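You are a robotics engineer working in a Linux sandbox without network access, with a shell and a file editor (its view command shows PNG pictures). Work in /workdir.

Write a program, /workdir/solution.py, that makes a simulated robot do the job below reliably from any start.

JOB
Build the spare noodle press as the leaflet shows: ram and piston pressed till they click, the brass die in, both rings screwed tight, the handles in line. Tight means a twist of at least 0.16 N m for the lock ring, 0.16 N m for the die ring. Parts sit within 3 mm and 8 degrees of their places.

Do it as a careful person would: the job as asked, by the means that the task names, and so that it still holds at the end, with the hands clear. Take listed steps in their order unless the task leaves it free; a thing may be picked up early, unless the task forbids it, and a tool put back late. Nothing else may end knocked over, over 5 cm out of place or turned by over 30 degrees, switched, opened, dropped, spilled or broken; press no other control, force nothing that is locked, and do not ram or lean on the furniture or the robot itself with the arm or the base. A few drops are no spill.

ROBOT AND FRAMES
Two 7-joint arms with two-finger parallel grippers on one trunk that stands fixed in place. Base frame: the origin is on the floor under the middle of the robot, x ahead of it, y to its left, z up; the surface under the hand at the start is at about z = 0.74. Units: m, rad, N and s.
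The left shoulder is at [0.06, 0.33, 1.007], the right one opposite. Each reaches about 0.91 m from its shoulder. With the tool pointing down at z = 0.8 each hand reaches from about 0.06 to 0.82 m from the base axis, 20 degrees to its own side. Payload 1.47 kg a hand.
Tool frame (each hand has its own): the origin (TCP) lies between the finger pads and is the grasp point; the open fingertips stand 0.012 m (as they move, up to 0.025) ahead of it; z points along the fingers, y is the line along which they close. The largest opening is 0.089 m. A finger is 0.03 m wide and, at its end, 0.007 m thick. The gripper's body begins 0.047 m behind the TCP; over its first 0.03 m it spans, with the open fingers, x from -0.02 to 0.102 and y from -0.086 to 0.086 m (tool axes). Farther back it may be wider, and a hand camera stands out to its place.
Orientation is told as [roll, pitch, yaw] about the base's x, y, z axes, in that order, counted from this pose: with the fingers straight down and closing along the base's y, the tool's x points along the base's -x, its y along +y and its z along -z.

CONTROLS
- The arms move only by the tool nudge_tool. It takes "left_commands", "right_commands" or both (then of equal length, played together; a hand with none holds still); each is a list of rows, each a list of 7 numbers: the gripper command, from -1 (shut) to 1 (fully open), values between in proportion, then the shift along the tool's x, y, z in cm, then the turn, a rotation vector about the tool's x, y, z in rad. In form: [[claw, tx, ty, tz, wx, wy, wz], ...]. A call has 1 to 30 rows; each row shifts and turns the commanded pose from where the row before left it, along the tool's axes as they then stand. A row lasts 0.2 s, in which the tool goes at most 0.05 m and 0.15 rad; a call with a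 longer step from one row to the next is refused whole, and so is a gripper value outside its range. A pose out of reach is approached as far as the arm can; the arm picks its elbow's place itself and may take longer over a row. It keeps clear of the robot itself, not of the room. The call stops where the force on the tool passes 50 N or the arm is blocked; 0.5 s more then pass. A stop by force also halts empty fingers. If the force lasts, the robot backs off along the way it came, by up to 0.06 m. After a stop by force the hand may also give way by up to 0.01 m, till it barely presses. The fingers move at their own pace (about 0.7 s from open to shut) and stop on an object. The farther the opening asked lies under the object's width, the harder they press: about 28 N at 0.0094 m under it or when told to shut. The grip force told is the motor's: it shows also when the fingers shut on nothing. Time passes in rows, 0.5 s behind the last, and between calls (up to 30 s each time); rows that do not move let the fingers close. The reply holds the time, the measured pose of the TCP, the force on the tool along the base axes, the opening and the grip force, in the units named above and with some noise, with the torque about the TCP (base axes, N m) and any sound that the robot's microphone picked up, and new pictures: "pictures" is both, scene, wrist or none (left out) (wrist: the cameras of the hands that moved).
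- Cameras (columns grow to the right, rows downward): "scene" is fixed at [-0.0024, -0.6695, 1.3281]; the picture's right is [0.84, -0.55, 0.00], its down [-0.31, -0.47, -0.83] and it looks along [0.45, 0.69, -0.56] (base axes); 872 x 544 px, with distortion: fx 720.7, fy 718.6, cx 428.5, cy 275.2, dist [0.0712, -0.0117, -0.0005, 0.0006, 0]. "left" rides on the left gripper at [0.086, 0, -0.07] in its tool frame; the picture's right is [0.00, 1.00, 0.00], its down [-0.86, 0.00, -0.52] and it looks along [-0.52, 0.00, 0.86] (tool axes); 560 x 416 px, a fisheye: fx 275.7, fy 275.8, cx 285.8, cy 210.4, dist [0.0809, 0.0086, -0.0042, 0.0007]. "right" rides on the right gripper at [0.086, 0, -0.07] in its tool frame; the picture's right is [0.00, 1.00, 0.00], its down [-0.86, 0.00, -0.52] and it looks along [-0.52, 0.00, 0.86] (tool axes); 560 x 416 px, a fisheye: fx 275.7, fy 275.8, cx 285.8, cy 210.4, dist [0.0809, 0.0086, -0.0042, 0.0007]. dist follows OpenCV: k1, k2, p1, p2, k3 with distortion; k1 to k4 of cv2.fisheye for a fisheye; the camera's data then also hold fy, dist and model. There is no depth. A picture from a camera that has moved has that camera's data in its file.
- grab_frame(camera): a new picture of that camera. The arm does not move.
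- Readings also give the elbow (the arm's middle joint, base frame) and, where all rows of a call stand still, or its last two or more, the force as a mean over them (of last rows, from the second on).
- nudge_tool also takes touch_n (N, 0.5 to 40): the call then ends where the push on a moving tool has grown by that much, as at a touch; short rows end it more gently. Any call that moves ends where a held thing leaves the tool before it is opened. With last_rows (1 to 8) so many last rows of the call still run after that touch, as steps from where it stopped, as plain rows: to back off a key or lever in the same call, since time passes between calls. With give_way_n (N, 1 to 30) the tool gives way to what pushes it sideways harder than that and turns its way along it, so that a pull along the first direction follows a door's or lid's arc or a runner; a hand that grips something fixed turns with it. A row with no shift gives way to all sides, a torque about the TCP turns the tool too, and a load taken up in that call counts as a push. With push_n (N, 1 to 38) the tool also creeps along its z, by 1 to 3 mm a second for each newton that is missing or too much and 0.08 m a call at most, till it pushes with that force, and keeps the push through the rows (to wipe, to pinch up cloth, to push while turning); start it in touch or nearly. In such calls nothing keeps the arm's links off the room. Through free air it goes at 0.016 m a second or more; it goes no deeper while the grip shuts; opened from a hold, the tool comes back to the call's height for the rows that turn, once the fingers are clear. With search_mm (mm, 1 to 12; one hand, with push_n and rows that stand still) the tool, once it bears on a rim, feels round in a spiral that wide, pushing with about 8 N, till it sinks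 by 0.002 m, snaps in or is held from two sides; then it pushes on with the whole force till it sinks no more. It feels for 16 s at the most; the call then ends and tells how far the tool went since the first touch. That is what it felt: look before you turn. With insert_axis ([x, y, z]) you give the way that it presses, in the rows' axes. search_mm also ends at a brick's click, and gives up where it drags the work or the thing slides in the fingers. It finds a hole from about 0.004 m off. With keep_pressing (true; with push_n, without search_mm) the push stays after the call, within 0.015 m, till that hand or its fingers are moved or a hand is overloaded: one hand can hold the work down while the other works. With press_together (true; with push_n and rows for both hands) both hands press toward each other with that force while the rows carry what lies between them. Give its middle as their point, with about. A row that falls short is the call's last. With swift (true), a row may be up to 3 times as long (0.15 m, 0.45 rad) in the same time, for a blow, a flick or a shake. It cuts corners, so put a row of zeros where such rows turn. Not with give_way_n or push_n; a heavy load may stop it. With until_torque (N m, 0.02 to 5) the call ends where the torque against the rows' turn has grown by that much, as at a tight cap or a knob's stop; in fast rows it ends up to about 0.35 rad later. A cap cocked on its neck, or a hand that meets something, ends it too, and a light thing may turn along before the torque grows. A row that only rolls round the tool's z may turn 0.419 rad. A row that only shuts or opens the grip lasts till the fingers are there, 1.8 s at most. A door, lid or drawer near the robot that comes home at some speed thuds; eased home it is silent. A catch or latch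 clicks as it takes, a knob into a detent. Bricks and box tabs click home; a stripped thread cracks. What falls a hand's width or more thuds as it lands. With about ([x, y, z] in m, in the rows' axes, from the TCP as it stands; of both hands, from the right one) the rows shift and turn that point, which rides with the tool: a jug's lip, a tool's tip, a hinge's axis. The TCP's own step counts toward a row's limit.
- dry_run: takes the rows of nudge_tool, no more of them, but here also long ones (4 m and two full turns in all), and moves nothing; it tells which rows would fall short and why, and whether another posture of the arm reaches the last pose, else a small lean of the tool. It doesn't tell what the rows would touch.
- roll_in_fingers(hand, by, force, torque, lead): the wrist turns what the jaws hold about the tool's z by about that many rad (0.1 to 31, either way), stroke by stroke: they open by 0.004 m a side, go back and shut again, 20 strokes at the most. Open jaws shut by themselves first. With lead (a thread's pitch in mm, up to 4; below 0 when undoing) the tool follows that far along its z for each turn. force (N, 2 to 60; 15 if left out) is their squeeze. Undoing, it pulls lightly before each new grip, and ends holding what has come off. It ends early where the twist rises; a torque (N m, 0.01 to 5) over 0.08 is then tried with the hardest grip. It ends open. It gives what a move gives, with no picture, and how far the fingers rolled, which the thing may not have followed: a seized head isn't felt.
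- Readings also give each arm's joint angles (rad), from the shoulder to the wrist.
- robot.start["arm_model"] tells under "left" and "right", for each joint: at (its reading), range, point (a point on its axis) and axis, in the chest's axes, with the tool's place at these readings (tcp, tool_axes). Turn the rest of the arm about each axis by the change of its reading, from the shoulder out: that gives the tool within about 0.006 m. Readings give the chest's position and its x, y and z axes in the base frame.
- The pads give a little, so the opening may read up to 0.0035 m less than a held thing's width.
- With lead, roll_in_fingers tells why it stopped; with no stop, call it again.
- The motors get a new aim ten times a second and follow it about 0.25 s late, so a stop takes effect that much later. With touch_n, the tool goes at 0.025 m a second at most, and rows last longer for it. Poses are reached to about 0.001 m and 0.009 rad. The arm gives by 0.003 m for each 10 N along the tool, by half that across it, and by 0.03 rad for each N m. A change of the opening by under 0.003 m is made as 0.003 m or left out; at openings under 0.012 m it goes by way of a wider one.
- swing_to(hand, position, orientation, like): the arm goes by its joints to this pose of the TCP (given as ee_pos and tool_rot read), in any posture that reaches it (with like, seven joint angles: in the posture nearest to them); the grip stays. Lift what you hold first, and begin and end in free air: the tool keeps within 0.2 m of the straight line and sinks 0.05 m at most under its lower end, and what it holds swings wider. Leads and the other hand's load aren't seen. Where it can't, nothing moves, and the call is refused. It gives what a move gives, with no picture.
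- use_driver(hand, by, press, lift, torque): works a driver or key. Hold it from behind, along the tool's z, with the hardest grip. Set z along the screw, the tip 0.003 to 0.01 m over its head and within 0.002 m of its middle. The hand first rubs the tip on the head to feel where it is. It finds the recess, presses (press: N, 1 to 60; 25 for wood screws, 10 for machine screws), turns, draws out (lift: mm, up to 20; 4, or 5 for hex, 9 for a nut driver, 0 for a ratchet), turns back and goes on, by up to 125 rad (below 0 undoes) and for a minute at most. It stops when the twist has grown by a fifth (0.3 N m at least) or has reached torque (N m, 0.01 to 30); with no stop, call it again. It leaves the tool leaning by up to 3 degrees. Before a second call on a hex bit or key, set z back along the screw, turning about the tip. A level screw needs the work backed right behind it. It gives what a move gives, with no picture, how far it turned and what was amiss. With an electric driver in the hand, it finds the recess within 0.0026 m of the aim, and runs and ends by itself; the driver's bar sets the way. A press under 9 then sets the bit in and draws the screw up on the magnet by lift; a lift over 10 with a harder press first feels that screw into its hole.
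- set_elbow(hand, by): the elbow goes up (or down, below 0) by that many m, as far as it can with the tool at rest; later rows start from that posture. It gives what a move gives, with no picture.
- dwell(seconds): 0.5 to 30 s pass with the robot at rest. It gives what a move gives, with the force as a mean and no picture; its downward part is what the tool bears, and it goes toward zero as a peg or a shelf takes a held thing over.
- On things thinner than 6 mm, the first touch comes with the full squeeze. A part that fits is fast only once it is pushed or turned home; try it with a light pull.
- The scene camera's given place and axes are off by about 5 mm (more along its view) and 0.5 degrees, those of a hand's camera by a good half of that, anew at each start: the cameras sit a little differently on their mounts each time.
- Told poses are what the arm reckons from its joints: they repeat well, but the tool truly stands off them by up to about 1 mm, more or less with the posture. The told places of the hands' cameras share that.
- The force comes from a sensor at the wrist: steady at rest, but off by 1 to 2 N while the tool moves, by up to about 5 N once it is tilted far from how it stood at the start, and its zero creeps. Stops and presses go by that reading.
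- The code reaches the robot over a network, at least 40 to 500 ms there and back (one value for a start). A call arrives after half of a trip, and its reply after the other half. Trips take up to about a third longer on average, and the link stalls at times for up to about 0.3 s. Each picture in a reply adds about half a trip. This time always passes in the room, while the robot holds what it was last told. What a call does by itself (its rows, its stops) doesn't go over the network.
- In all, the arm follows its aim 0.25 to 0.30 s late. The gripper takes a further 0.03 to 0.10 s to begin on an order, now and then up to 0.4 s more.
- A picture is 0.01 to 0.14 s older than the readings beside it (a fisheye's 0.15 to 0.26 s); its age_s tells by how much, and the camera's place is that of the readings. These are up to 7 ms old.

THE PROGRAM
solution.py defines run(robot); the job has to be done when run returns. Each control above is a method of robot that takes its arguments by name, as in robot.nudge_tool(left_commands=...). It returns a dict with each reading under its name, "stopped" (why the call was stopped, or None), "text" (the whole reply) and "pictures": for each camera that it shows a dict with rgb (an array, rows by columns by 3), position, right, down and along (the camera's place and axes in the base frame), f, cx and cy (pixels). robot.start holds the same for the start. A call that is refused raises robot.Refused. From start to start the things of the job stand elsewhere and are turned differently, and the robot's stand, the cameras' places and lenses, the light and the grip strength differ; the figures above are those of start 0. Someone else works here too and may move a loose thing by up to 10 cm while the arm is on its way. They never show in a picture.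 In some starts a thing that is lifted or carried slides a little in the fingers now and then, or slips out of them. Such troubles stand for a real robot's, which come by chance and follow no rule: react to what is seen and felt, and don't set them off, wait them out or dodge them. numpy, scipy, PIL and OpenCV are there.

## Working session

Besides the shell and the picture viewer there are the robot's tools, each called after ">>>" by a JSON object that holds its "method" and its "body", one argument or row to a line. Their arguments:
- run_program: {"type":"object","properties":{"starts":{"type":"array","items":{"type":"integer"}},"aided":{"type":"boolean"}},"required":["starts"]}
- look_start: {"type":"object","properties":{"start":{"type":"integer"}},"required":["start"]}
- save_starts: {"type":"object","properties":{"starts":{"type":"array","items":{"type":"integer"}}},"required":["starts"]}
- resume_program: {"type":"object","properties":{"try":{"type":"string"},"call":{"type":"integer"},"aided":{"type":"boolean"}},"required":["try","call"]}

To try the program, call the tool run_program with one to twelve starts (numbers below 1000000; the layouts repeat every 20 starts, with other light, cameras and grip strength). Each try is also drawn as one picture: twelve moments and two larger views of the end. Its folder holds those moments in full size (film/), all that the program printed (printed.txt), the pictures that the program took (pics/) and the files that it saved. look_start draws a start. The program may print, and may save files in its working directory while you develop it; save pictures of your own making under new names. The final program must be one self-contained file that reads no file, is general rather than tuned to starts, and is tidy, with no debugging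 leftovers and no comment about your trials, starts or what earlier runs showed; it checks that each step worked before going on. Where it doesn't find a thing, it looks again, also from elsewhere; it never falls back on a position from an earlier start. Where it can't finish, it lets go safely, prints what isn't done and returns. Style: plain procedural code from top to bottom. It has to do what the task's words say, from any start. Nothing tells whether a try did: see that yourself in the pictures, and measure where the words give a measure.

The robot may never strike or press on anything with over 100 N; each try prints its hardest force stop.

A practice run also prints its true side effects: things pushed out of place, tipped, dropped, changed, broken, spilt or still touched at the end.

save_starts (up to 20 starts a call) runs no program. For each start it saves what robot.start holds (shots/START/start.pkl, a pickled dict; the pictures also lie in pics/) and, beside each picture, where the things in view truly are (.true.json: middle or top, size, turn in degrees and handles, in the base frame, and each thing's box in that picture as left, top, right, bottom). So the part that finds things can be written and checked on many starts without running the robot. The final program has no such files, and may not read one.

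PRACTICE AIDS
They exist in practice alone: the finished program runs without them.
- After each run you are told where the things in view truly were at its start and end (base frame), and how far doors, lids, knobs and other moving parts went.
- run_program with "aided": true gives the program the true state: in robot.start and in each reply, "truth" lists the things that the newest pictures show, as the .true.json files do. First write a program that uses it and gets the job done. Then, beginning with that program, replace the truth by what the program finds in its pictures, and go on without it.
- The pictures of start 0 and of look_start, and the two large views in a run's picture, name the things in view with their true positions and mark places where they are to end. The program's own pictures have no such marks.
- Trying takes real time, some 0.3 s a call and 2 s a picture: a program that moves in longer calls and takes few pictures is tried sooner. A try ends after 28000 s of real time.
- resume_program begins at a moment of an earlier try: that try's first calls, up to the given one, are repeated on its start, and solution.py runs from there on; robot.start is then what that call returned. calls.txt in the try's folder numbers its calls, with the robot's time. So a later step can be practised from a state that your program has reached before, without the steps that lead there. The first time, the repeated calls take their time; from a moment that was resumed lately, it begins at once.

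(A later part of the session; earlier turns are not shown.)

```bash
cd /workdir/dev; cat p1_head.py p2_motion.py p3_camera.py
```

```text
"""Builds the noodle press of the leaflet with two arms.

The hand cameras calibrate themselves on the table's pattern and survey the table.
Each part is then looked at closely, picked up, measured in the fingers, set on the
press by feel and checked. One hand pinches the handles in line while the other
screws a ring tight. After a mishap the hands let go, look again and redo the step.

A pose is a pair (position, rotation matrix) in the base frame. A part's pose has
its origin in the middle of its foot, z along its axis and x along a handle.
"""
from types import SimpleNamespace

import cv2
import numpy as np
from scipy import ndimage
from scipy.optimize import least_squares
from scipy.spatial.transform import Rotation

TABLE = 0.74
AREA = ((0.15, -0.62), (0.9, 1.2))  # corner and size of the searched part of the table
UP = np.array([0.0, 0.0, 1.0])
SIDE = {'left': 1, 'right': -1}
OTHER = {'left': 'right', 'right': 'left'}
TOOL_DOWN = np.diag([-1.0, 1.0, -1.0])
FULL_OPENING = 0.089
PARKED_JOINTS = [-0.45, -0.65, 0.0, 2.46, 0.0, 1.34, -2.15]

# In the leaflet's order. width: between the fingers; grip: the TCP's height over the foot.
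# The foot's height over the table as the part meets the press, is let go, and is home.
PARTS = {
    'pale': dict(radius=0.034, height=0.018, width=0.066, grip=0.025, meets=0.0, stops=0.0, home=0.0),
    'ram': dict(radius=0.014, height=0.100, width=0.028, grip=0.096, meets=0.018, stops=0.007, home=0.006),
    'piston': dict(radius=0.015, height=0.016, width=0.030, grip=0.028, meets=0.106, stops=0.105, home=0.098),
    'barrel': dict(radius=0.026, height=0.104, width=0.037, grip=0.102, meets=0.114, stops=0.018, home=0.018),
    'dark': dict(radius=0.034, height=0.018, width=0.066, grip=0.025, meets=0.122, stops=0.052, home=0.024),
    'sleeve': dict(radius=0.023, height=0.038, width=0.046, grip=0.043, meets=0.122, stops=0.042, home=0.042),
    'lock': dict(radius=0.0245, height=0.016, width=0.049, grip=0.026, meets=0.122, stops=0.086, home=0.086),
    'die': dict(radius=0.019, height=0.015, width=0.038, grip=0.031, meets=0.122, stops=0.116, home=0.116),
    'cap': dict(radius=0.024, height=0.022, width=0.048, grip=0.030, meets=0.131, stops=0.118, home=0.118),
}
TITLES = {'pale': 'pale handle', 'dark': 'dark handle', 'lock': 'lock ring', 'die': 'brass die', 'cap': 'die ring'}
HANDLES = ('pale', 'dark')
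SNAP_FITS = ('ram', 'piston')
REVERSIBLE = ('dark', 'sleeve', 'lock')
FLIPPABLE = ('piston', 'die', 'cap')
TORQUES = {'lock': 0.5, 'cap': 0.26}  # the die ring's stays well under the lock ring's, which it would undo
THREAD_PITCH = 0.003
THREAD_TRAVEL = 0.006
NUDGES = [(0, 0), (1, 0), (-1, 0), (0, 1), (0, -1), (2, 0), (-2, 0)]  # where to try a part that meets a rim
ATTEMPTS = 8

# cylinders from the foot up: bottom, top, radius, bore
SHAPES = {
    'pale': [(0, 0.006, 0.033, 0), (0.006, 0.018, 0.033, 0.0142)],
    'ram': [(0, 0.092, 0.014, 0), (0.092, 0.100, 0.0055, 0)],
    'piston': [(0, 0.009, 0.0149, 0.0057), (0.009, 0.013, 0.0149, 0), (0.013, 0.016, 0.0134, 0)],
    'barrel': [(0, 0.006, 0.026, 0.0155), (0.006, 0.104, 0.0185, 0.0155)],
    'dark': [(0, 0.018, 0.033, 0.0192)],
    'sleeve': [(0, 0.038, 0.023, 0.019)],
    'lock': [(0, 0.016, 0.0245, 0.019)],
    'die': [(0, 0.006, 0.015, 0), (0.006, 0.015, 0.019, 0)],
    'cap': [(0, 0.018, 0.024, 0.0195), (0.018, 0.022, 0.024, 0.013)],
}
# distances from a handle's middle, and its half width there
HANDLE_SHAPE = ([0.0, 0.02, 0.03, 0.057, 0.085, 0.13], [0.033, 0.030, 0.026, 0.017, 0.014, 0.013])
# log(red / green), log(blue / green) and log brightness, all counted from the table's
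COLOURS = {
    'pale': (0.33, -0.11, 0.39), 'ram': (0.46, -0.30, 0.2), 'piston': (0.19, 0.17, -0.59),
    'barrel': (0.18, 0.14, 0.0), 'dark': (0.53, 0.03, -0.21), 'sleeve': (0.21, 0.12, 0.54),
    'lock': (1.11, 0.19, -0.1), 'die': (0.46, -0.77, 0.0), 'cap': (-0.61, -0.72, -0.08),
    'paper': (0.22, 0.12, 0.7),
}
ACROSS = np.arange(-30, 30.1, 0.5)  # pixels across a contour at which edges are sought
SHARP = 0.38  # the least mean edge strength of a part that is really there

# stations of the left hand, mirrored for the right: x, y, z and the bearing of the camera
SURVEY = [(0.58, 0.0, 1.04, 3.5), (0.58, 0.24, 1.04, 3.85), (0.36, 0.24, 1.04, 3.85), (0.36, 0.0, 1.04, 3.5)]
SWEEP = [(0.44, 0.1, 1.04, -0.5), (0.48, 0.04, 1.0, 1.05), (0.44, 0.1, 0.92, 1.05), (0.47, 0.04, 0.92, -0.5),
         (0.46, 0.08, 0.92, -2.1)]
ELSEWHERE = [(0.34, 0.1, 1.0, -0.3), (0.36, 0.4, 1.0, -1.6), (0.64, 0.38, 1.04, 3.6), (0.66, 0.2, 1.08, 3.3),
             (0.48, 0.12, 0.98, 3.6)]


class Mishap(Exception):
    """A step did not go as planned, and may be tried again."""


class Impasse(Exception):
    """The job can't be finished."""


def title(name):
    return 'the ' + TITLES.get(name, name)


# ---------------------------------------------------------------- geometry

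def spin(vector):
    return Rotation.from_rotvec(vector).as_matrix()


def turn_between(rot_from, rot_to):
    return Rotation.from_matrix(rot_to @ rot_from.T).as_rotvec()


def align(axis, goal):
    """The least turn that brings this axis to the goal."""
    normal = np.cross(axis, goal)
    return spin(normal / (np.linalg.norm(normal) + 1e-12) * np.arccos(np.clip(np.dot(axis, goal), -1, 1)))


def wrap(angle):
    return (angle + np.pi) % (2 * np.pi) - np.pi


def bearing(vector):
    return np.arctan2(vector[1], vector[0])


def level(angle):
    return np.array([np.cos(angle), np.sin(angle), 0.0])


def at_height(pos, z):
    return np.array([pos[0], pos[1], z])


def apart(a, b):
    return np.hypot(a[0] - b[0], a[1] - b[1])


def relative(frame, pose):
    return frame[1].T @ (pose[0] - frame[0]), frame[1].T @ pose[1]


def absolute(frame, pose):
    return frame[0] + frame[1] @ pose[0], frame[1] @ pose[1]


def middle_of(name, pose):
    return pose[0] + PARTS[name]['height'] / 2 * pose[1][:, 2]


def is_lying(pose):
    return bool(abs(pose[1][2, 2]) < 0.7)


def tool_rot(side, pitch=0.0, roll=0.0):
    """Fingers down with the camera at this bearing, then leant about the tool's y and x."""
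    return spin(UP * (side + np.pi)) @ TOOL_DOWN @ spin([0, pitch, 0]) @ spin([roll, 0, 0])


def camera_side(rot):
    return bearing(rot[:, 1]) + np.pi / 2


# ---------------------------------------------------------------- moving the arms

def measured(w, hand):
    rot = Rotation.from_euler('xyz', w.reply[hand + '_tool_rot']).as_matrix() @ TOOL_DOWN
    return np.array(w.reply[hand + '_ee_pos']), rot


def finger_gap(w, hand):
    return w.reply[hand + '_finger_gap']


def command(w, control, **arguments):
    """Calls one of the robot's controls and listens for a click. Returns why it stopped, or None."""
    try:
        w.reply = control(**arguments)
    except w.robot.Refused as refusal:
        log('TROUBLE refused', arguments if len(str(arguments)) < 300 else '', refusal)  # DBG
        return f'refused: {refusal}'
    lines = w.reply['text'].splitlines()
    w.clicked = w.clicked or any(line.startswith('heard') and 'snap' in line for line in lines)
    return w.reply['stopped'] or next((line for line in lines if 'out of reach' in line), None)


def play(w, hand, poses, **options):
    """Takes the tool through these poses, a row each. Returns why it stopped, or None."""
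    for first in range(0, len(poses), 30):
        pos, rot = w.aim[hand]
        rows = []
        for next_pos, next_rot in poses[first:first + 30]:
            row = [w.claw[hand], *(100 * rot.T @ (next_pos - pos)), *(rot.T @ turn_between(rot, next_rot))]
            rows.append([float(value) for value in row])
            pos, rot = next_pos, next_rot
        stopped = command(w, w.robot.nudge_tool, **{hand + '_commands': rows}, **options)
        w.aim[hand] = measured(w, hand) if stopped or 'push_n' in options else (pos, rot)
        if stopped and 'touch_n' not in options:  # DBG
            show(w, hand, 'STOP ' + stopped[:120])  # DBG
        if stopped:
            return stopped
    return None


def line(start, goal, step=0.04, swivel=0.0):
    """Poses from start to goal; swivel is the share of the turn that is about the vertical."""
    rest = turn_between(start[1], spin(-swivel * UP) @ goal[1])
    count = max(np.linalg.norm(goal[0] - start[0]) / step, (abs(swivel) + np.linalg.norm(rest)) / 0.14)
    count = max(1, int(np.ceil(count - 1e-6)))
    return [(start[0] + t * (goal[0] - start[0]), spin(t * swivel * UP) @ spin(t * rest) @ start[1])
            for t in np.arange(1, count + 1) / count]


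def move(w, hand, pos, rot=None, step=0.04, **options):
    goal = (np.array(pos, float), w.aim[hand][1] if rot is None else rot)
    return play(w, hand, line(w.aim[hand], goal, step), **options)


def rise(w, hand, height, step=0.03):
    return move(w, hand, w.aim[hand][0] + height * UP, step=step)


def swing(w, hand, pos, rot, like):
    """Goes by the joints to this pose, in the posture nearest to these joint angles."""
    angles = Rotation.from_matrix(rot @ TOOL_DOWN).as_euler('xyz')
    stopped = command(w, w.robot.swing_to, hand=hand, position=pos.tolist(), orientation=angles.tolist(), like=like)
    w.aim[hand] = measured(w, hand) if stopped else (pos, rot)


def settle(w, hand):
    """In free air, removes the error that stops and pushes leave between aim and tool."""
    pos, rot = measured(w, hand)
    aim_pos, aim_rot = w.aim[hand]
    if np.linalg.norm(pos - aim_pos) > 0.02:
        w.aim[hand] = (pos, rot)
        raise Mishap(f'the {hand} arm fell short')
    if np.linalg.norm(pos - aim_pos) > 0.0009 or np.linalg.norm(turn_between(rot, aim_rot)) > 0.01:
        swing(w, hand, aim_pos, aim_rot, list(w.reply[hand + '_joint angles']))


def claw_for(opening):
    return float(np.clip(2 * opening / FULL_OPENING - 1, -1, 1))


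def set_fingers(w, hand, opening):
    """Sets the opening (0 shuts with full force) and returns the gap that results."""
    w.claw[hand] = claw_for(opening)
    play(w, hand, [w.aim[hand]])
    return finger_gap(w, hand)


def shoulder(hand):
    return np.array([0.06, 0.33 * SIDE[hand], 1.007])


def to_wrist(hand, pos, rot):
    return pos - 0.247 * rot[:, 2] - shoulder(hand)


def stretch(hand, pos, rot):
    """Distance from the shoulder to the wrist; the arm is straight at 0.725."""
    return np.linalg.norm(to_wrist(hand, pos, rot))


def headroom(hand, pos, rot):
    """How far the arm can lift the tool from this pose."""
    x, y, z = to_wrist(hand, pos, rot)
    return np.sqrt(max(0.0, 0.695 ** 2 - x ** 2 - y ** 2)) - z


def wrist_twist(hand, pos, rot):
    """How far the camera is turned from pointing away from the shoulder."""
    return wrap(camera_side(rot) - bearing(pos - shoulder(hand)))


def best_swivel(w, hand, pos, rot):
    """The turn about the vertical to this pose that keeps the last joint in its range."""
    now_pos, now_rot = w.aim[hand]
    joint = w.reply[hand + '_joint angles'][6]
    arm_turn = bearing(pos - shoulder(hand)) - bearing(now_pos - shoulder(hand))
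    least = wrap(camera_side(rot) - camera_side(now_rot))
    return min(least + 2 * np.pi * np.arange(-1, 2), key=lambda turn: abs(joint + SIDE[hand] * (turn - arm_turn)))


# ---------------------------------------------------------------- keeping clear of things

def hand_spheres(opening):
    """The hand as rows of x, y, z and radius in the tool frame."""
    half = opening / 2
    side = [(0.009, half + 0.004, 0.016, 0.006), (-0.009, half + 0.004, 0.016, 0.006),
            (0, half + 0.006, -0.008, 0.015), (0, half + 0.022, -0.06, 0.022), (0, 0.03, -0.12, 0.045)]
    middle = [(0, 0, -0.075, 0.028), (0, 0, -0.19, 0.055), (0, 0, -0.25, 0.07),
              (0.086, 0, -0.072, 0.024), (0.05, 0, -0.11, 0.02)]
    return np.array(side + [(x, -y, z, r) for x, y, z, r in side] + middle)


def part_spheres(name, pose):
    """A part as rows of x, y, z and radius in the frame that its pose is given in."""
    part = PARTS[name]
    if name in HANDLES:
        along = np.linspace(-0.12, 0.12, 17)
        points = np.outer(along, [1, 0, 0]) + part['height'] / 2 * UP
        radii = np.interp(abs(along), *HANDLE_SHAPE)
    else:
        inset = min(0.01, part['height'] / 2)
        points = np.outer(np.linspace(inset, part['height'] - inset, 5), UP)
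        radii = np.full(5, part['radius'])
    return np.c_[pose[0] + points @ pose[1].T, radii]


def posts(w, without=()):
    """Everything on the table as upright posts: rows of x, y, top and radius."""
    rows = [w.scenery]
    for name, pose in w.parts.items():
        if name not in without:
            top = PARTS[name]['radius'] if is_lying(pose) else min(0.01, PARTS[name]['height'] / 2)
            rows.append(part_spheres(name, pose) + [0, 0, top, 0])
    return np.vstack(rows)


def gaps_to(spheres, pose, obstacles):
    """For each sphere at this pose and each post near it, how far its centre is beside and above the post."""
    centres = pose[0] + spheres[:, :3] @ pose[1].T
    near = obstacles[np.hypot(*(obstacles[:, :2] - pose[0][:2]).T) < 0.3]
    return np.linalg.norm(centres[:, None, :2] - near[:, :2], axis=2) - near[:, 3], centres[:, 2:] - near[:, 2]


def clearance(spheres, pose, obstacles):
    beside, above = gaps_to(spheres, pose, obstacles)
    return (np.where(above > 0, np.hypot(np.maximum(beside, 0), above), beside) - spheres[:, 3:]).min(initial=0.1)


def lift_needed(spheres, pose, obstacles):
    beside, above = gaps_to(spheres, pose, obstacles)
    overlap = (spheres[:, 3:] + 0.02) ** 2 - np.maximum(beside, 0) ** 2
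    return (np.sqrt(np.maximum(overlap, 0)) - above)[overlap > 0].max(initial=0)


def plan_route(w, hand, goal, opening):
    """Poses from over the tool to over the goal. A load goes no higher than the things in the way ask for."""
    start, spheres = w.aim[hand], hand_spheres(opening)
    low, cruise = sorted([start[0][2], goal[0][2]])
    if holds_load(w, hand):
        spheres, cruise = np.vstack([spheres, part_spheres(w.load.name, w.load.pose)]), low
    obstacles, half_turn = posts(w), best_swivel(w, hand, *goal) / 2
    first, last = (at_height(start[0], low), start[1]), (at_height(goal[0], low), goal[1])
    routes = []
    for detour in (0.0, 0.08, 0.16):
        via = ((first[0] + last[0]) / 2 - [detour, 0, 0], spin(half_turn * UP) @ start[1])
        across = [first] + line(first, via, swivel=half_turn) + line(via, last, swivel=half_turn)
        needed = ndimage.maximum_filter1d([lift_needed(spheres, pose, obstacles) for pose in across], 3)
        lifts = np.maximum(needed, np.r_[start[0][2], [cruise] * (len(across) - 2), goal[0][2]] - low)
        lifts = (lifts - 0.025 * abs(np.subtract.outer(range(len(lifts)), range(len(lifts))))).max(axis=1)
        lifts = np.minimum(lifts, np.maximum(needed, [headroom(hand, *pose) for pose in across]))
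        across = [(pos + lift * UP, rot) for (pos, rot), lift in zip(across, lifts)]
        too_far = max(0, max(stretch(hand, *pose) for pose in across) - 0.71) + max(0, 0.25 - via[0][0])
        routes.append((lifts.max() + detour + 50 * too_far, across))
    return min(routes, key=lambda route: route[0])[1]


def holds_load(w, hand):
    return w.load is not None and w.load.hand == hand


def travel(w, hand, pos, rot, opening=None):
    """Goes up, across and down to this pose; the fingers take the opening, if one is given, on the way."""
    goal = (np.array(pos, float), rot)
    route = plan_route(w, hand, goal, max(finger_gap(w, hand), opening or 0)) + [goal]
    stopped = route[0][0][2] > w.aim[hand][0][2] + 0.002 and move(w, hand, *route[0])
    if not stopped:
        w.claw[hand] = w.claw[hand] if opening is None else claw_for(opening)
        legs = zip([w.aim[hand]] + route[1:], route[1:])
        stopped = play(w, hand, [pose for start, end in legs for pose in line(start, end, 0.048)])
    if stopped:
        raise Mishap(f'the {hand} hand did not get on its way: {stopped}')
    settle(w, hand)


def parked(hand):
    return np.array([0.32, 0.46 * SIDE[hand], 1.02]), tool_rot(-1.7 * SIDE[hand])


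def is_parked(w, hand):
    return np.linalg.norm(w.aim[hand][0] - parked(hand)[0]) < 0.02


def park(w, hand):
    if not is_parked(w, hand):
        travel(w, hand, *parked(hand), FULL_OPENING)

# ---------------------------------------------------------------- the hand cameras

def told_camera(w, hand):
    """A hand camera's lens, and its place in the tool frame as the robot tells it."""
    picture = w.reply['pictures'][hand]
    pos, rot = measured(w, hand)
    axes = np.array([picture['right'], picture['down'], picture['along']]).T
    return SimpleNamespace(lens=picture, offset=rot.T @ (picture['position'] - pos),
                           axes=Rotation.from_matrix(rot.T @ axes).as_matrix(), tint=np.zeros(3, np.float32))


def eye(view):
    pos, rot = view.tool
    return pos + rot @ view.camera.offset, rot @ view.camera.axes


def project(view, points):
    """The pixels that show these points of the base frame."""
    lens = view.camera.lens
    origin, axes = eye(view)
    local = (points - origin) @ axes
    sideways = np.hypot(local[..., 0], local[..., 1]) + 1e-12
    angle = np.arctan2(sideways, local[..., 2])
    scale = angle * np.polyval([*lens['dist'][::-1], 1], angle ** 2) / sideways
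    return local[..., :2] * scale[..., None] * [lens['f'], lens['fy']] + [lens['cx'], lens['cy']]


def sample(image, pixels):
    grid = np.clip(pixels, -9, 9999).astype(np.float32).reshape(len(pixels), -1, 2)
    return cv2.remap(image, grid, None, cv2.INTER_LINEAR).reshape(pixels.shape[:-1] + image.shape[2:])


def fill(mask, view, points, value):
    cv2.fillConvexPoly(mask, cv2.convexHull(np.round(8 * project(view, points)).astype(np.int32)), value, shift=3)


def tableness(colour):
    """For each pixel, from 0 to 1, how much it looks like the table."""
    chroma = cv2.GaussianBlur(colour[..., :2], (0, 0), 1.0)
    return np.clip((0.22 - np.hypot(chroma[..., 0], chroma[..., 1])) / 0.1, 0, 1)


def make_view(camera, tool, gap, rgb):
    """A picture as colours counted from the table's, with a mask of what the gripper doesn't hide."""
    logs = np.log(cv2.GaussianBlur(rgb.astype(np.float32), (0, 0), 0.7) + 4)
    colour = np.dstack([logs[..., 0] - logs[..., 1], logs[..., 2] - logs[..., 1], logs.mean(axis=2)]) - camera.tint
    view = SimpleNamespace(camera=camera, tool=tool, gap=gap, rgb=rgb, colour=colour, table=tableness(colour),
                           clear=np.zeros(rgb.shape[:2], np.float32))
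    view.clear[3:385, 3:-3] = 1
    half = gap / 2
    finger = [(half, 0.023), (half + 0.012, 0.023), (half + 0.018, -0.005), (half, -0.047)]
    linkage = [(half + 0.003, -0.005), (half + 0.024, -0.005), (0.095, -0.04), (0.095, -0.06), (0.02, -0.06)]
    for side in (1, -1):
        for piece in (finger, linkage):
            corners = np.array([(x, side * y, z) for y, z in piece for x in (-0.017, 0.017)])
            fill(view.clear, view, tool[0] + corners @ tool[1].T, 0)
    return view


def look(w, hand):
    play(w, hand, [w.aim[hand]], pictures='wrist')
    record(w, hand)  # DBG
    return make_view(w.cameras[hand], measured(w, hand), w.reply[hand + '_finger_gap'], w.reply['pictures'][hand]['rgb'])


def table_grid(corner, size, step):
    x, y = np.meshgrid(corner[0] + np.arange(0, size[0], step), corner[1] + np.arange(0, size[1], step), indexing='ij')
    return np.dstack([x, y, np.full(x.shape, TABLE)])


def table_pattern(view, grid):
    """The table's pattern as seen from above, and a mask of where this view shows it."""
    pixels = project(view, grid)
    light = sample(view.colour, pixels)[..., 2]
    pattern = cv2.GaussianBlur(light, (0, 0), 0.8) - cv2.GaussianBlur(light, (0, 0), 6)
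    shown = sample(view.table * view.clear, pixels) > 0.1
    return np.clip(128 + 400 * pattern, 0, 255).astype(np.uint8), cv2.erode(shown.astype(np.uint8), np.ones((21, 21)))


def match_rays(views, grid, levels):
    """Finds the same spots of the table in pairs of views: (view, rays, other view, rays)."""
    tops = [table_pattern(view, grid) for view in views]
    matches = []
    for i, j in zip(*np.triu_indices(len(views), 1)):
        (first, first_shown), (second, second_shown) = tops[i], tops[j]
        spots = cv2.goodFeaturesToTrack(first, 60, 0.05, 12, mask=first_shown & second_shown, blockSize=9)
        if spots is None:
            continue
        there, found, _ = cv2.calcOpticalFlowPyrLK(first, second, spots, None, winSize=(21, 21), maxLevel=levels)
        back = cv2.calcOpticalFlowPyrLK(second, first, there, None, winSize=(21, 21), maxLevel=levels)[0]
        good = (found[:, 0] > 0) & (np.linalg.norm(back - spots, axis=2)[:, 0] < 0.3)
        match = []
        for view, cells in ((views[i], spots), (views[j], there)):
            origin, axes = eye(view)
            match += [view, (grid[0, 0] + cells[good, 0] @ [grid[0, 1] - grid[0, 0], grid[1, 0] - grid[0, 0]] - origin) @ axes]
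        matches.append(match)
    return matches


def table_hits(view, rays):
    origin, axes = eye(view)
    rays = rays @ axes.T
    return origin[:2] + rays[:, :2] * (TABLE - origin[2]) / rays[:, 2:]


def table_colour(views, patch):
    """The commonest colour that the views show on this patch."""
    seen = [sample(view.colour, project(view, patch))[sample(view.clear, project(view, patch)) == 1] for view in views]
    colours = np.vstack(seen)
    some = colours[::len(colours) // 300 + 1]
    alike = np.linalg.norm(some[:, None, :2] - colours[:, :2], axis=2) < 0.12
    return np.median(colours[alike[alike.sum(axis=1).argmax()]], axis=0)


def renewed(views):
    return [make_view(view.camera, view.tool, view.gap, view.rgb) for view in views]


def calibrate(camera, views):
    """Corrects a camera's colour cast, and its mount till the views agree on the table; tells whether they do."""
    grid = table_grid(views[-1].tool[0] - 0.25, (0.5, 0.5), 0.001)
    camera.tint = camera.tint + table_colour(renewed(views), table_grid((0.4, -0.25), (0.2, 0.5), 0.008))
    views = renewed(views)
    offset, axes, change = camera.offset, camera.axes, np.zeros(6)

    def misfit(millis):
        camera.offset, camera.axes = offset + millis[:3] / 1000, spin(millis[3:] / 1000) @ axes
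        gaps = [(table_hits(one, rays) - table_hits(other, other_rays)).ravel() for one, rays, other, other_rays in matches]
        return np.concatenate([0.05 * millis, *(1000 * gap for gap in gaps)])

    for levels in (2, 1):
        matches = match_rays(views, grid, levels)
        change = least_squares(misfit, change, loss='cauchy', f_scale=0.5).x
        errors = abs(misfit(change))
    log('calibrated', change, len(errors), np.median(errors), camera.tint)  # DBG
    return len(errors) > 200 and np.median(errors) < 0.6
```

```bash
cd /workdir/dev; cat p4_fit.py p5_find.py p6_survey.py
```

```text
# ---------------------------------------------------------------- fitting parts to pictures

def solid(name, local):
    """Whether these points, given in the part's frame, lie within it."""
    x, y, z = np.moveaxis(local, -1, 0)
    radial = np.hypot(x, y)
    result = np.zeros(z.shape, bool)
    for bottom, top, radius, bore in SHAPES[name]:
        within = abs(y) + 0.002 < np.interp(abs(x) + 0.002, *HANDLE_SHAPE, right=0) if name in HANDLES else radial < radius
        result |= within & (radial >= bore) & (z > bottom) & (z < top)
    return result


def circle(radius, z, count=41):
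    angles = np.linspace(0, 2 * np.pi, count)
    return np.c_[radius * np.cos(angles), radius * np.sin(angles), np.full(count, z)]


def contours(name, viewpoint):
    """The curves that a part shows to a viewpoint, all in the part's frame."""
    curves = []
    around = 1e-4 * np.array([[0, 1, 1], [0, 1, -1], [0, -1, 1], [0, -1, -1]])
    for bottom, top, radius, bore in SHAPES[name]:
        for size in [bore] * (bore > 0) + [radius] * (name not in HANDLES):
            curves += [circle(size, z) for z in (bottom, top) if solid(name, [0, size, z] + around).sum() == 1]
        if name not in HANDLES:
            spread = np.arccos(min(1, radius / np.hypot(*viewpoint[:2])))
            heights = np.linspace(bottom, top, 2 + int((top - bottom) / 0.004))
            curves += [radius * level(bearing(viewpoint) + side * spread) + np.outer(heights, UP) for side in (1, -1)]
    for side in (1, -1) * (name in HANDLES):
        along = np.linspace(-0.13, 0.13, 41)
        widths = np.interp(abs(along), *HANDLE_SHAPE)
        rim = 0.009 + 0.005 * np.sign(viewpoint[2]) * np.sign(widths - side * viewpoint[1])
        end = 0.009 + 0.008 * np.sign(viewpoint[2]) * np.sign(0.13 - side * viewpoint[0])
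        curves += [np.c_[along, side * widths, rim], np.linspace([side * 0.13, -0.012, end], [side * 0.13, 0.009, end], 8)]
    return curves


def unhidden(view, points, bodies):
    """Whether the view sees each point past the gripper and past these parts."""
    origin = eye(view)[0]
    sight = (origin - points) / np.linalg.norm(origin - points, axis=1, keepdims=True)
    rays = points[:, None] + sight[:, None] * np.arange(0.002, 0.12, 0.002)[:, None]
    shown = sample(view.clear, project(view, points)) == 1
    for name, (pos, rot) in bodies.items():
        shown &= ~solid(name, (rays - pos) @ rot).any(axis=1)
    return shown


def visible_edges(view, name, pose, others):
    """Points on the part's contours that this view can see, and the contours' direction at each."""
    curves = [pose[0] + curve @ pose[1].T for curve in contours(name, relative(pose, eye(view))[0])]
    points = np.vstack([curve[1:] for curve in curves])
    tangents = np.vstack([np.gradient(curve, axis=0)[1:] for curve in curves])
    shown = unhidden(view, points, {**others, name: pose})
    return points[shown], tangents[shown]


def edge_profiles(view, points, tangents):
    """How sharply the colour changes across each contour point, at ACROSS pixels from it."""
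    pixels = project(view, points)
    along = project(view, points + 0.1 * tangents) - pixels
    along /= np.linalg.norm(along, axis=1, keepdims=True) + 1e-12
    normals = along[:, ::-1] * [1, -1]
    steps = np.r_[ACROSS[0] - 0.5, ACROSS, ACROSS[-1] + 0.5]
    taps = pixels[:, None, None] + steps[:, None, None] * normals[:, None, None] + np.array([[-2], [0], [2]]) * along[:, None, None]
    colours = sample(view.colour, taps).mean(axis=2)
    change = np.linalg.norm(colours[:, 2:] - colours[:, :-2], axis=2)
    shown = sample(view.clear, taps[:, 1:-1, 1]) == 1
    return np.where(shown, change / (change + 0.12), 0.2), normals


def fit(views, name, pose, freedom, others=None):
    """Moves a part till its contours lie on edges; returns the pose and the edges' mean strength.

    Each row of freedom is a likely motion: a shift, and a turn about the part's middle.
    """
    random = np.random.default_rng(0)
    freedom, start, total = np.array(freedom, float), pose, np.zeros(len(freedom))
    middle = PARTS[name]['height'] / 2 * UP
    for spread in (1.3, 0.3):
        profiles, slopes = [], []
        for view in views:
            points, tangents = visible_edges(view, name, pose, others or {})
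            if len(points) > 10:
                profile, normals = edge_profiles(view, points, tangents)
                motions = freedom[:, None, :3] + np.cross(freedom[:, None, 3:], points - pose[0] - pose[1] @ middle)
                slopes.append(((project(view, points + 0.01 * motions) - project(view, points)) * normals).sum(axis=2) / 0.01)
                profiles.append(profile)
        if not profiles:
            return pose, 0.0
        profiles, slopes = np.vstack(profiles), np.hstack(slopes)
        rows = np.arange(len(profiles), dtype=np.float32)
        best, scatter = np.zeros(len(freedom)), spread ** 2 * np.eye(len(freedom))
        for count in (2500, 400, 300, 200, 200):
            tries = np.vstack([best, random.multivariate_normal(best, scatter, count)])
            columns = np.clip((tries @ slopes - ACROSS[0]) / 0.5, 0, len(ACROSS) - 1).astype(np.float32)
            strengths = cv2.remap(profiles, columns, np.tile(rows, (len(tries), 1)), cv2.INTER_LINEAR).mean(axis=1)
            ranked = np.argsort(0.004 * ((total + tries) ** 2).sum(axis=1) - strengths)[:20]
            best, strength = tries[ranked[0]], strengths[ranked[0]]
            scatter = (tries[ranked] - best).T @ (tries[ranked] - best) / 20
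        total = total + best
        motion = total @ freedom
        rot = spin(motion[3:]) @ start[1]
        pose = (start[0] + start[1] @ middle + motion[:3] - rot @ middle, rot)
    return pose, strength


def on_table(name, pose, shift):
    """The freedom of a part to slide on a level surface, and to turn where that shows."""
    rows = [[shift, 0, 0, 0, 0, 0], [0, shift, 0, 0, 0, 0], [0, 0, 0, 0, 0, shift / (0.07 if name in HANDLES else 0.03)]]
    return rows if name in HANDLES or is_lying(pose) else rows[:2]


def in_fingers(rot, scale=1.0):
    """The freedom of a held part to slide and turn between the pads of a tool that is turned so."""
    shifts, turns = rot * [0.001, 0.0005, 0.0015], rot * [0.01, 0.03, 0.01]
    return scale * np.block([[shifts.T, np.zeros((3, 3))], [np.zeros((3, 3)), turns.T]])

# ---------------------------------------------------------------- finding parts on the table

def likeness(view, name):
    """For each pixel, from 0 to 1, how much it has the colour of this part."""
    colour = np.array(COLOURS[name], np.float32)
    hue = 0.08 + 0.22 * np.linalg.norm(colour[:2] - COLOURS['paper'][:2])
    away = (cv2.GaussianBlur(view.colour, (0, 0), 1.0) - colour) / np.float32([hue, hue, 0.6])
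    return (1 - view.table) / (1 + ((away ** 2).sum(axis=2) / 3) ** 2)


def resting_poses(name):
    """The ways in which a part can lie on the table, each with its middle over the origin."""
    height, radius = PARTS[name]['height'], PARTS[name]['radius']
    tilts = [0] + [np.pi] * (name in FLIPPABLE) + [np.pi / 2] * (name not in HANDLES)
    poses = []
    for tilt in tilts:
        lying = tilt == np.pi / 2
        sag = 0.076 * (lying and name == 'barrel')
        rot = spin([0, tilt + sag, 0] if lying else [tilt, 0, 0])
        poses.append(((TABLE + (radius - sag * height / 2 if lying else height / 2)) * UP - height / 2 * rot[:, 2], rot))
    return poses


def from_above(views, images, grid):
    """The mean of these images over the views that show each cell of the grid."""
    total, weight = 0, 0.2
    for view, image in zip(views, images):
        pixels = project(view, grid)
        total, weight = total + sample(image * view.clear, pixels), weight + sample(view.clear, pixels)
    return total / weight


def guesses(views, likes, name, rest):
    """The likeliest poses of a part that rests in this way: its colour in its sections, and table all round."""
    top = 2 * (middle_of(name, rest)[2] - TABLE)
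    heights = top * np.array([0.5] if is_lying(rest) or name in HANDLES else [0.05, 0.5, 0.95] if top > 0.03 else [0.7])
    reach = 0.14 if name in HANDLES else 0.072
    grid, patch = table_grid(*AREA, 0.004), table_grid([-reach - 0.0015] * 2, [2 * reach + 0.0035] * 2, 0.001)
    votes = [from_above(views, likes, grid + z * UP) for z in heights]
    table = from_above(views, [view.table for view in views], grid + top / 2 * UP)
    turns = np.radians(np.arange(0, 180, 12)) if name in HANDLES or is_lying(rest) else [0.0]
    responses = []
    for turn in turns:
        sections = [solid(name, (patch @ spin(turn * UP) + z * UP - rest[0]) @ rest[1]) for z in heights]
        sections = [cv2.resize(np.float32(s), None, fx=0.25, fy=0.25, interpolation=cv2.INTER_AREA) for s in sections]
        body = cv2.morphologyEx(np.uint8(sum(sections) > 0.2), cv2.MORPH_CLOSE, np.ones((11, 11)))
        rim = cv2.dilate(body, np.ones((9, 9))) - cv2.dilate(body, np.ones((3, 3)))
        inside = np.mean([cv2.filter2D(vote, -1, s / s.sum()) for vote, s in zip(votes, sections)], axis=0)
        responses.append(inside * np.minimum(cv2.filter2D(table, -1, rim / rim.sum()), 0.7))
    best, ways = np.max(responses, axis=0), np.argmax(responses, axis=0)
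    peaks = np.argwhere((best == cv2.dilate(best, np.ones((15, 15)))) & (best > max(0.1, 0.45 * best.max())))
    poses = []
    for i, j in sorted(peaks, key=lambda peak: -best[tuple(peak)])[:8]:
        for turn in turns[ways[i, j]] + np.array([0, np.pi][:1 + (is_lying(rest) and name not in REVERSIBLE)]):
            poses.append((at_height(grid[i, j], 0) + spin(turn * UP) @ rest[0], spin(turn * UP) @ rest[1]))
    return poses


def silhouette_match(view, like, name, pose):
    """How far the part's silhouette has its colour and is surrounded by table; 0 if it is out of sight."""
    body = np.zeros(like.shape, np.uint8)
    if name in HANDLES:
        corners = [[(x, side * y, z) for side in (1, -1) for z in (0.004, 0.014)] for x, y in zip(*HANDLE_SHAPE)]
        pieces = [np.multiply(a + b, [side, 1, 1]) for a, b in zip(corners, corners[1:]) for side in (1, -1)]
    else:
        pieces = [np.vstack([circle(radius, bottom), circle(radius, top)]) for bottom, top, radius, _ in SHAPES[name]]
    for piece in pieces:
        fill(body, view, pose[0] + piece @ pose[1].T, 1)
    rim = (cv2.dilate(body, np.ones((11, 11))) > cv2.dilate(body, np.ones((3, 3)))) & (view.clear > 0)
    for bottom, top, _, bore in SHAPES[name]:
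        if bore > 0:
            nearer = top if (eye(view)[0] - pose[0]) @ pose[1][:, 2] > top else bottom
            fill(body, view, pose[0] + circle(bore, nearer) @ pose[1].T, 0)
    shown = (body > 0) & (view.clear > 0)
    return like[shown].mean() * view.table[rim].mean() if shown.any() and rim.any() else 0.0


def in_sight(view, name, pose):
    spheres = part_spheres(name, pose)
    points = np.vstack([spheres[:, :3] + spheres[:, 3:] * level(angle) for angle in np.arange(4) * np.pi / 2])
    return sample(view.clear, project(view, points)).mean() > 0.75


def sighting(views, likes, name, guess):
    """Fits a guess to the nearest views that show it; returns a merit, 0 if the part isn't there, and the pose."""
    near = sorted((k for k, view in enumerate(views) if in_sight(view, name, guess)),
                  key=lambda k: np.linalg.norm(eye(views[k])[0] - guess[0]))[:4]
    if max((silhouette_match(views[k], likes[k], name, guess) for k in near), default=0) < 0.2:
        return 0.0, guess
    pose, edges = fit([views[k] for k in near], name, guess, on_table(name, guess, 0.004))
    colour = np.mean(sorted(silhouette_match(views[k], likes[k], name, pose) for k in near)[len(near) // 3:])
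    merit = colour + 2 * edges + 0.08 * (pose[1][2, 2] > 0.7)
    return merit if colour > 0.3 and edges > SHARP else 0.0, pose


def find(views, name, rests, others):
    """Looks all over the table for a part that rests in one of these ways; returns its pose, or None."""
    likes = [likeness(view, name) for view in views]
    taken = np.vstack([np.zeros((0, 4))] + [part_spheres(other, pose) for other, pose in others.items()])
    found = [(0.0, None)]
    for rest in rests:
        for guess in guesses(views, likes, name, rest):
            if (np.hypot(*(taken[:, :2] - middle_of(name, guess)[:2]).T) > taken[:, 3]).all():
                found.append(sighting(views, likes, name, guess))
    log('  find', name, [(round(float(m), 2), middle_of(name, p).round(3).tolist(), round(p[1][2, 2])) for m, p in sorted(found[1:], key=lambda f: -f[0])[:3]])  # DBG
    return max(found, key=lambda sighted: sighted[0])[1]


# ---------------------------------------------------------------- surveying

def tour(w, hand, stations):
    park(w, OTHER[hand])
    views = []
    for x, y, z, side in stations:
        travel(w, hand, [x, y * SIDE[hand], z], tool_rot(side * SIDE[hand]), FULL_OPENING)
        views.append(look(w, hand))
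    return views


def calibrate_cameras(w):
    """Returns the survey's views, which are among those that the calibration takes."""
    survey_views = []
    for hand in SIDE:
        rise(w, hand, max(0.001, 1.04 - w.aim[hand][0][2]))
    for hand, camera in w.cameras.items():
        views = tour(w, hand, SURVEY + SWEEP)
        if not calibrate(camera, views) and not calibrate(camera, views + tour(w, hand, SWEEP[::-1])):
            raise Mishap(f'the {hand} camera does not see enough of the table')
        survey_views += renewed(views[:len(SURVEY) + 1])
    return survey_views


def top_handle(w):
    return 'dark' if 'dark' in w.built else 'pale'


def place_press(w, centre, turn):
    for name, height in w.built.items():
        w.parts[name] = (at_height(centre, TABLE + height), turn)


def locate_parts(w, views):
    """Finds the press and the loose parts afresh, the larger ones first."""
    w.parts = {}
    pose = find(views, top_handle(w), [((TABLE + w.built[top_handle(w)]) * UP, np.eye(3))], {})
    if pose is not None:
        place_press(w, *pose)
    for name in sorted(PARTS, key=lambda name: -PARTS[name]['radius']):
        pose = None if name in w.built else find(views, name, resting_poses(name), w.parts)
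        if pose is not None:
            w.parts[name] = pose


def bare_table(w, views, grid):
    """The cells that show the table or a part that was found on it."""
    bare = from_above(views, [view.table for view in views], grid) > 0.3
    for name, pose in w.parts.items():
        for x, y, z, radius in part_spheres(name, pose):
            bare |= np.hypot(grid[..., 0] - x, grid[..., 1] - y) < radius + 0.008 + 0.2 * (z - TABLE)
    bare = ndimage.binary_opening(~ndimage.binary_opening(~bare, np.ones((2, 2))), np.ones((3, 3)))
    regions = ndimage.label(bare)[0]
    return bare & (regions == np.bincount(regions[bare], minlength=1).argmax())


def map_scenery(w, views):
    """Puts posts on all else that stands on the table: low ones, or a slope where a leaflet leans back."""
    grid = table_grid(*AREA, 0.01)
    bare = bare_table(w, views, grid)
    if not bare.any():
        raise Mishap('the table is not to be seen')
    within = cv2.fillConvexPoly(np.zeros(bare.shape), cv2.convexHull(cv2.findNonZero(np.uint8(bare))), 1)
    paper = cv2.blur(from_above(views, [likeness(view, 'paper') for view in views], grid), (7, 7)) > 0.3
    rows, columns = np.indices(bare.shape)
    last_bare = np.maximum.accumulate(np.where(bare, rows, -1), axis=0)
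    leaflet = ~bare & (last_bare >= 0) & paper[np.minimum(last_bare + 4, len(grid) - 1), columns]
    leaflet &= ndimage.binary_erosion(within, np.ones((1, 7)), border_value=1)[last_bare, columns]
    tops = TABLE + np.where(leaflet, np.minimum(0.0175 * (rows - last_bare), 0.265), 0.028)
    taken = leaflet | (~bare & ndimage.binary_erosion(within, iterations=3, border_value=1))
    border = taken & ndimage.binary_dilation(bare, np.ones((5, 5)))
    chosen = border | (taken & (rows % 2 == 0) & (columns % 2 == 0))
    w.scenery = np.c_[grid[chosen][:, :2], tops[chosen], np.where(border, 0.004, 0.012)[chosen]]
    w.room = 0.01 * ndimage.distance_transform_edt(bare) - 0.005
    draw_map(w, grid, bare, tops)  # DBG


def survey(w, needed, views=None):
    """Looks over the table with both hands, and again from elsewhere while a needed part isn't found."""
    for stations in (SURVEY, SURVEY + ELSEWHERE, ELSEWHERE):
        views = views or tour(w, 'right', stations) + tour(w, 'left', stations)
        locate_parts(w, views)
        if stations is not ELSEWHERE:
            map_scenery(w, views)
        if all(name in w.parts for name in needed):
            return
        log('TROUBLE missing', [name for name in needed if name not in w.parts])  # DBG
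        views = None


def seek(w, name):
    """Finds the press and this part afresh."""
    survey(w, ['pale', name])
    for needed in ('pale', name):
        if needed not in w.parts:
            raise Impasse(title(needed) + ' is nowhere to be seen')


def bodies(w):
    """The poses of all parts, with the one in the fingers."""
    held = {} if w.load is None else {w.load.name: absolute(measured(w, w.load.hand), w.load.pose)}
    return {**w.parts, **held}


def track(w, view, name, guess, shift=0.004):
    """The pose of a part that should be about at the guess; a mishap if it is not there."""
    pose, edges = fit([view], name, guess, on_table(name, guess, shift), bodies(w))
    log('  track', name, 'edges %.2f' % edges, 'moved', 1000 * (pose[0] - guess[0]), 'err', error(w, name, pose))  # DBG
    if edges < SHARP - 0.03 * (name in w.built):
        raise Mishap(title(name) + ' is not where it was')
    return pose


def handle_turn(w, view, name, spread):
    """How a handle on the press is turned."""
    return fit([view], name, w.parts[name], [[0, 0, 0, 0, 0, spread]], bodies(w))[0][1]


def track_press(w, view):
    """Measures the press: its place by the topmost part, its turn by the upper handle."""
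    top = max(w.built, key=lambda name: w.built[name] + PARTS[name]['height'])
    place_press(w, *track(w, view, top, w.parts[top], 0.003))
    place_press(w, w.parts[top][0], handle_turn(w, view, top_handle(w), 0.04))
    log('  press yaw', yaw_error(w))  # DBG


def sits_on_press(w, view, name, height):
    """Whether this view shows the part's edges and colour on the press's axis, with its foot at this height."""
    centre, turn = w.parts['pale']
    guess = (at_height(centre, TABLE + height), turn)
    others = {other: pose for other, pose in w.parts.items() if other != name}
    pose, edges = fit([view], name, guess, on_table(name, guess, 0.003), others)
    inner = np.vstack([circle((radius + bore) / 2, z, 13) for bottom, top, radius, bore in SHAPES[name]
                       for z in np.linspace(bottom, top, 5)[1:-1]])
    inner = pose[0] + inner @ pose[1].T
    colours = sample(likeness(view, name), project(view, inner))[unhidden(view, inner, others)]
    log('  seated', name, 'edges %.2f colour %.2f off %.1f' % (edges, colours.mean(), 1000 * apart(pose[0], centre)))  # DBG
    return len(colours) > 0 and edges + colours.mean() > 1.1 and apart(pose[0], centre) < 0.006
```

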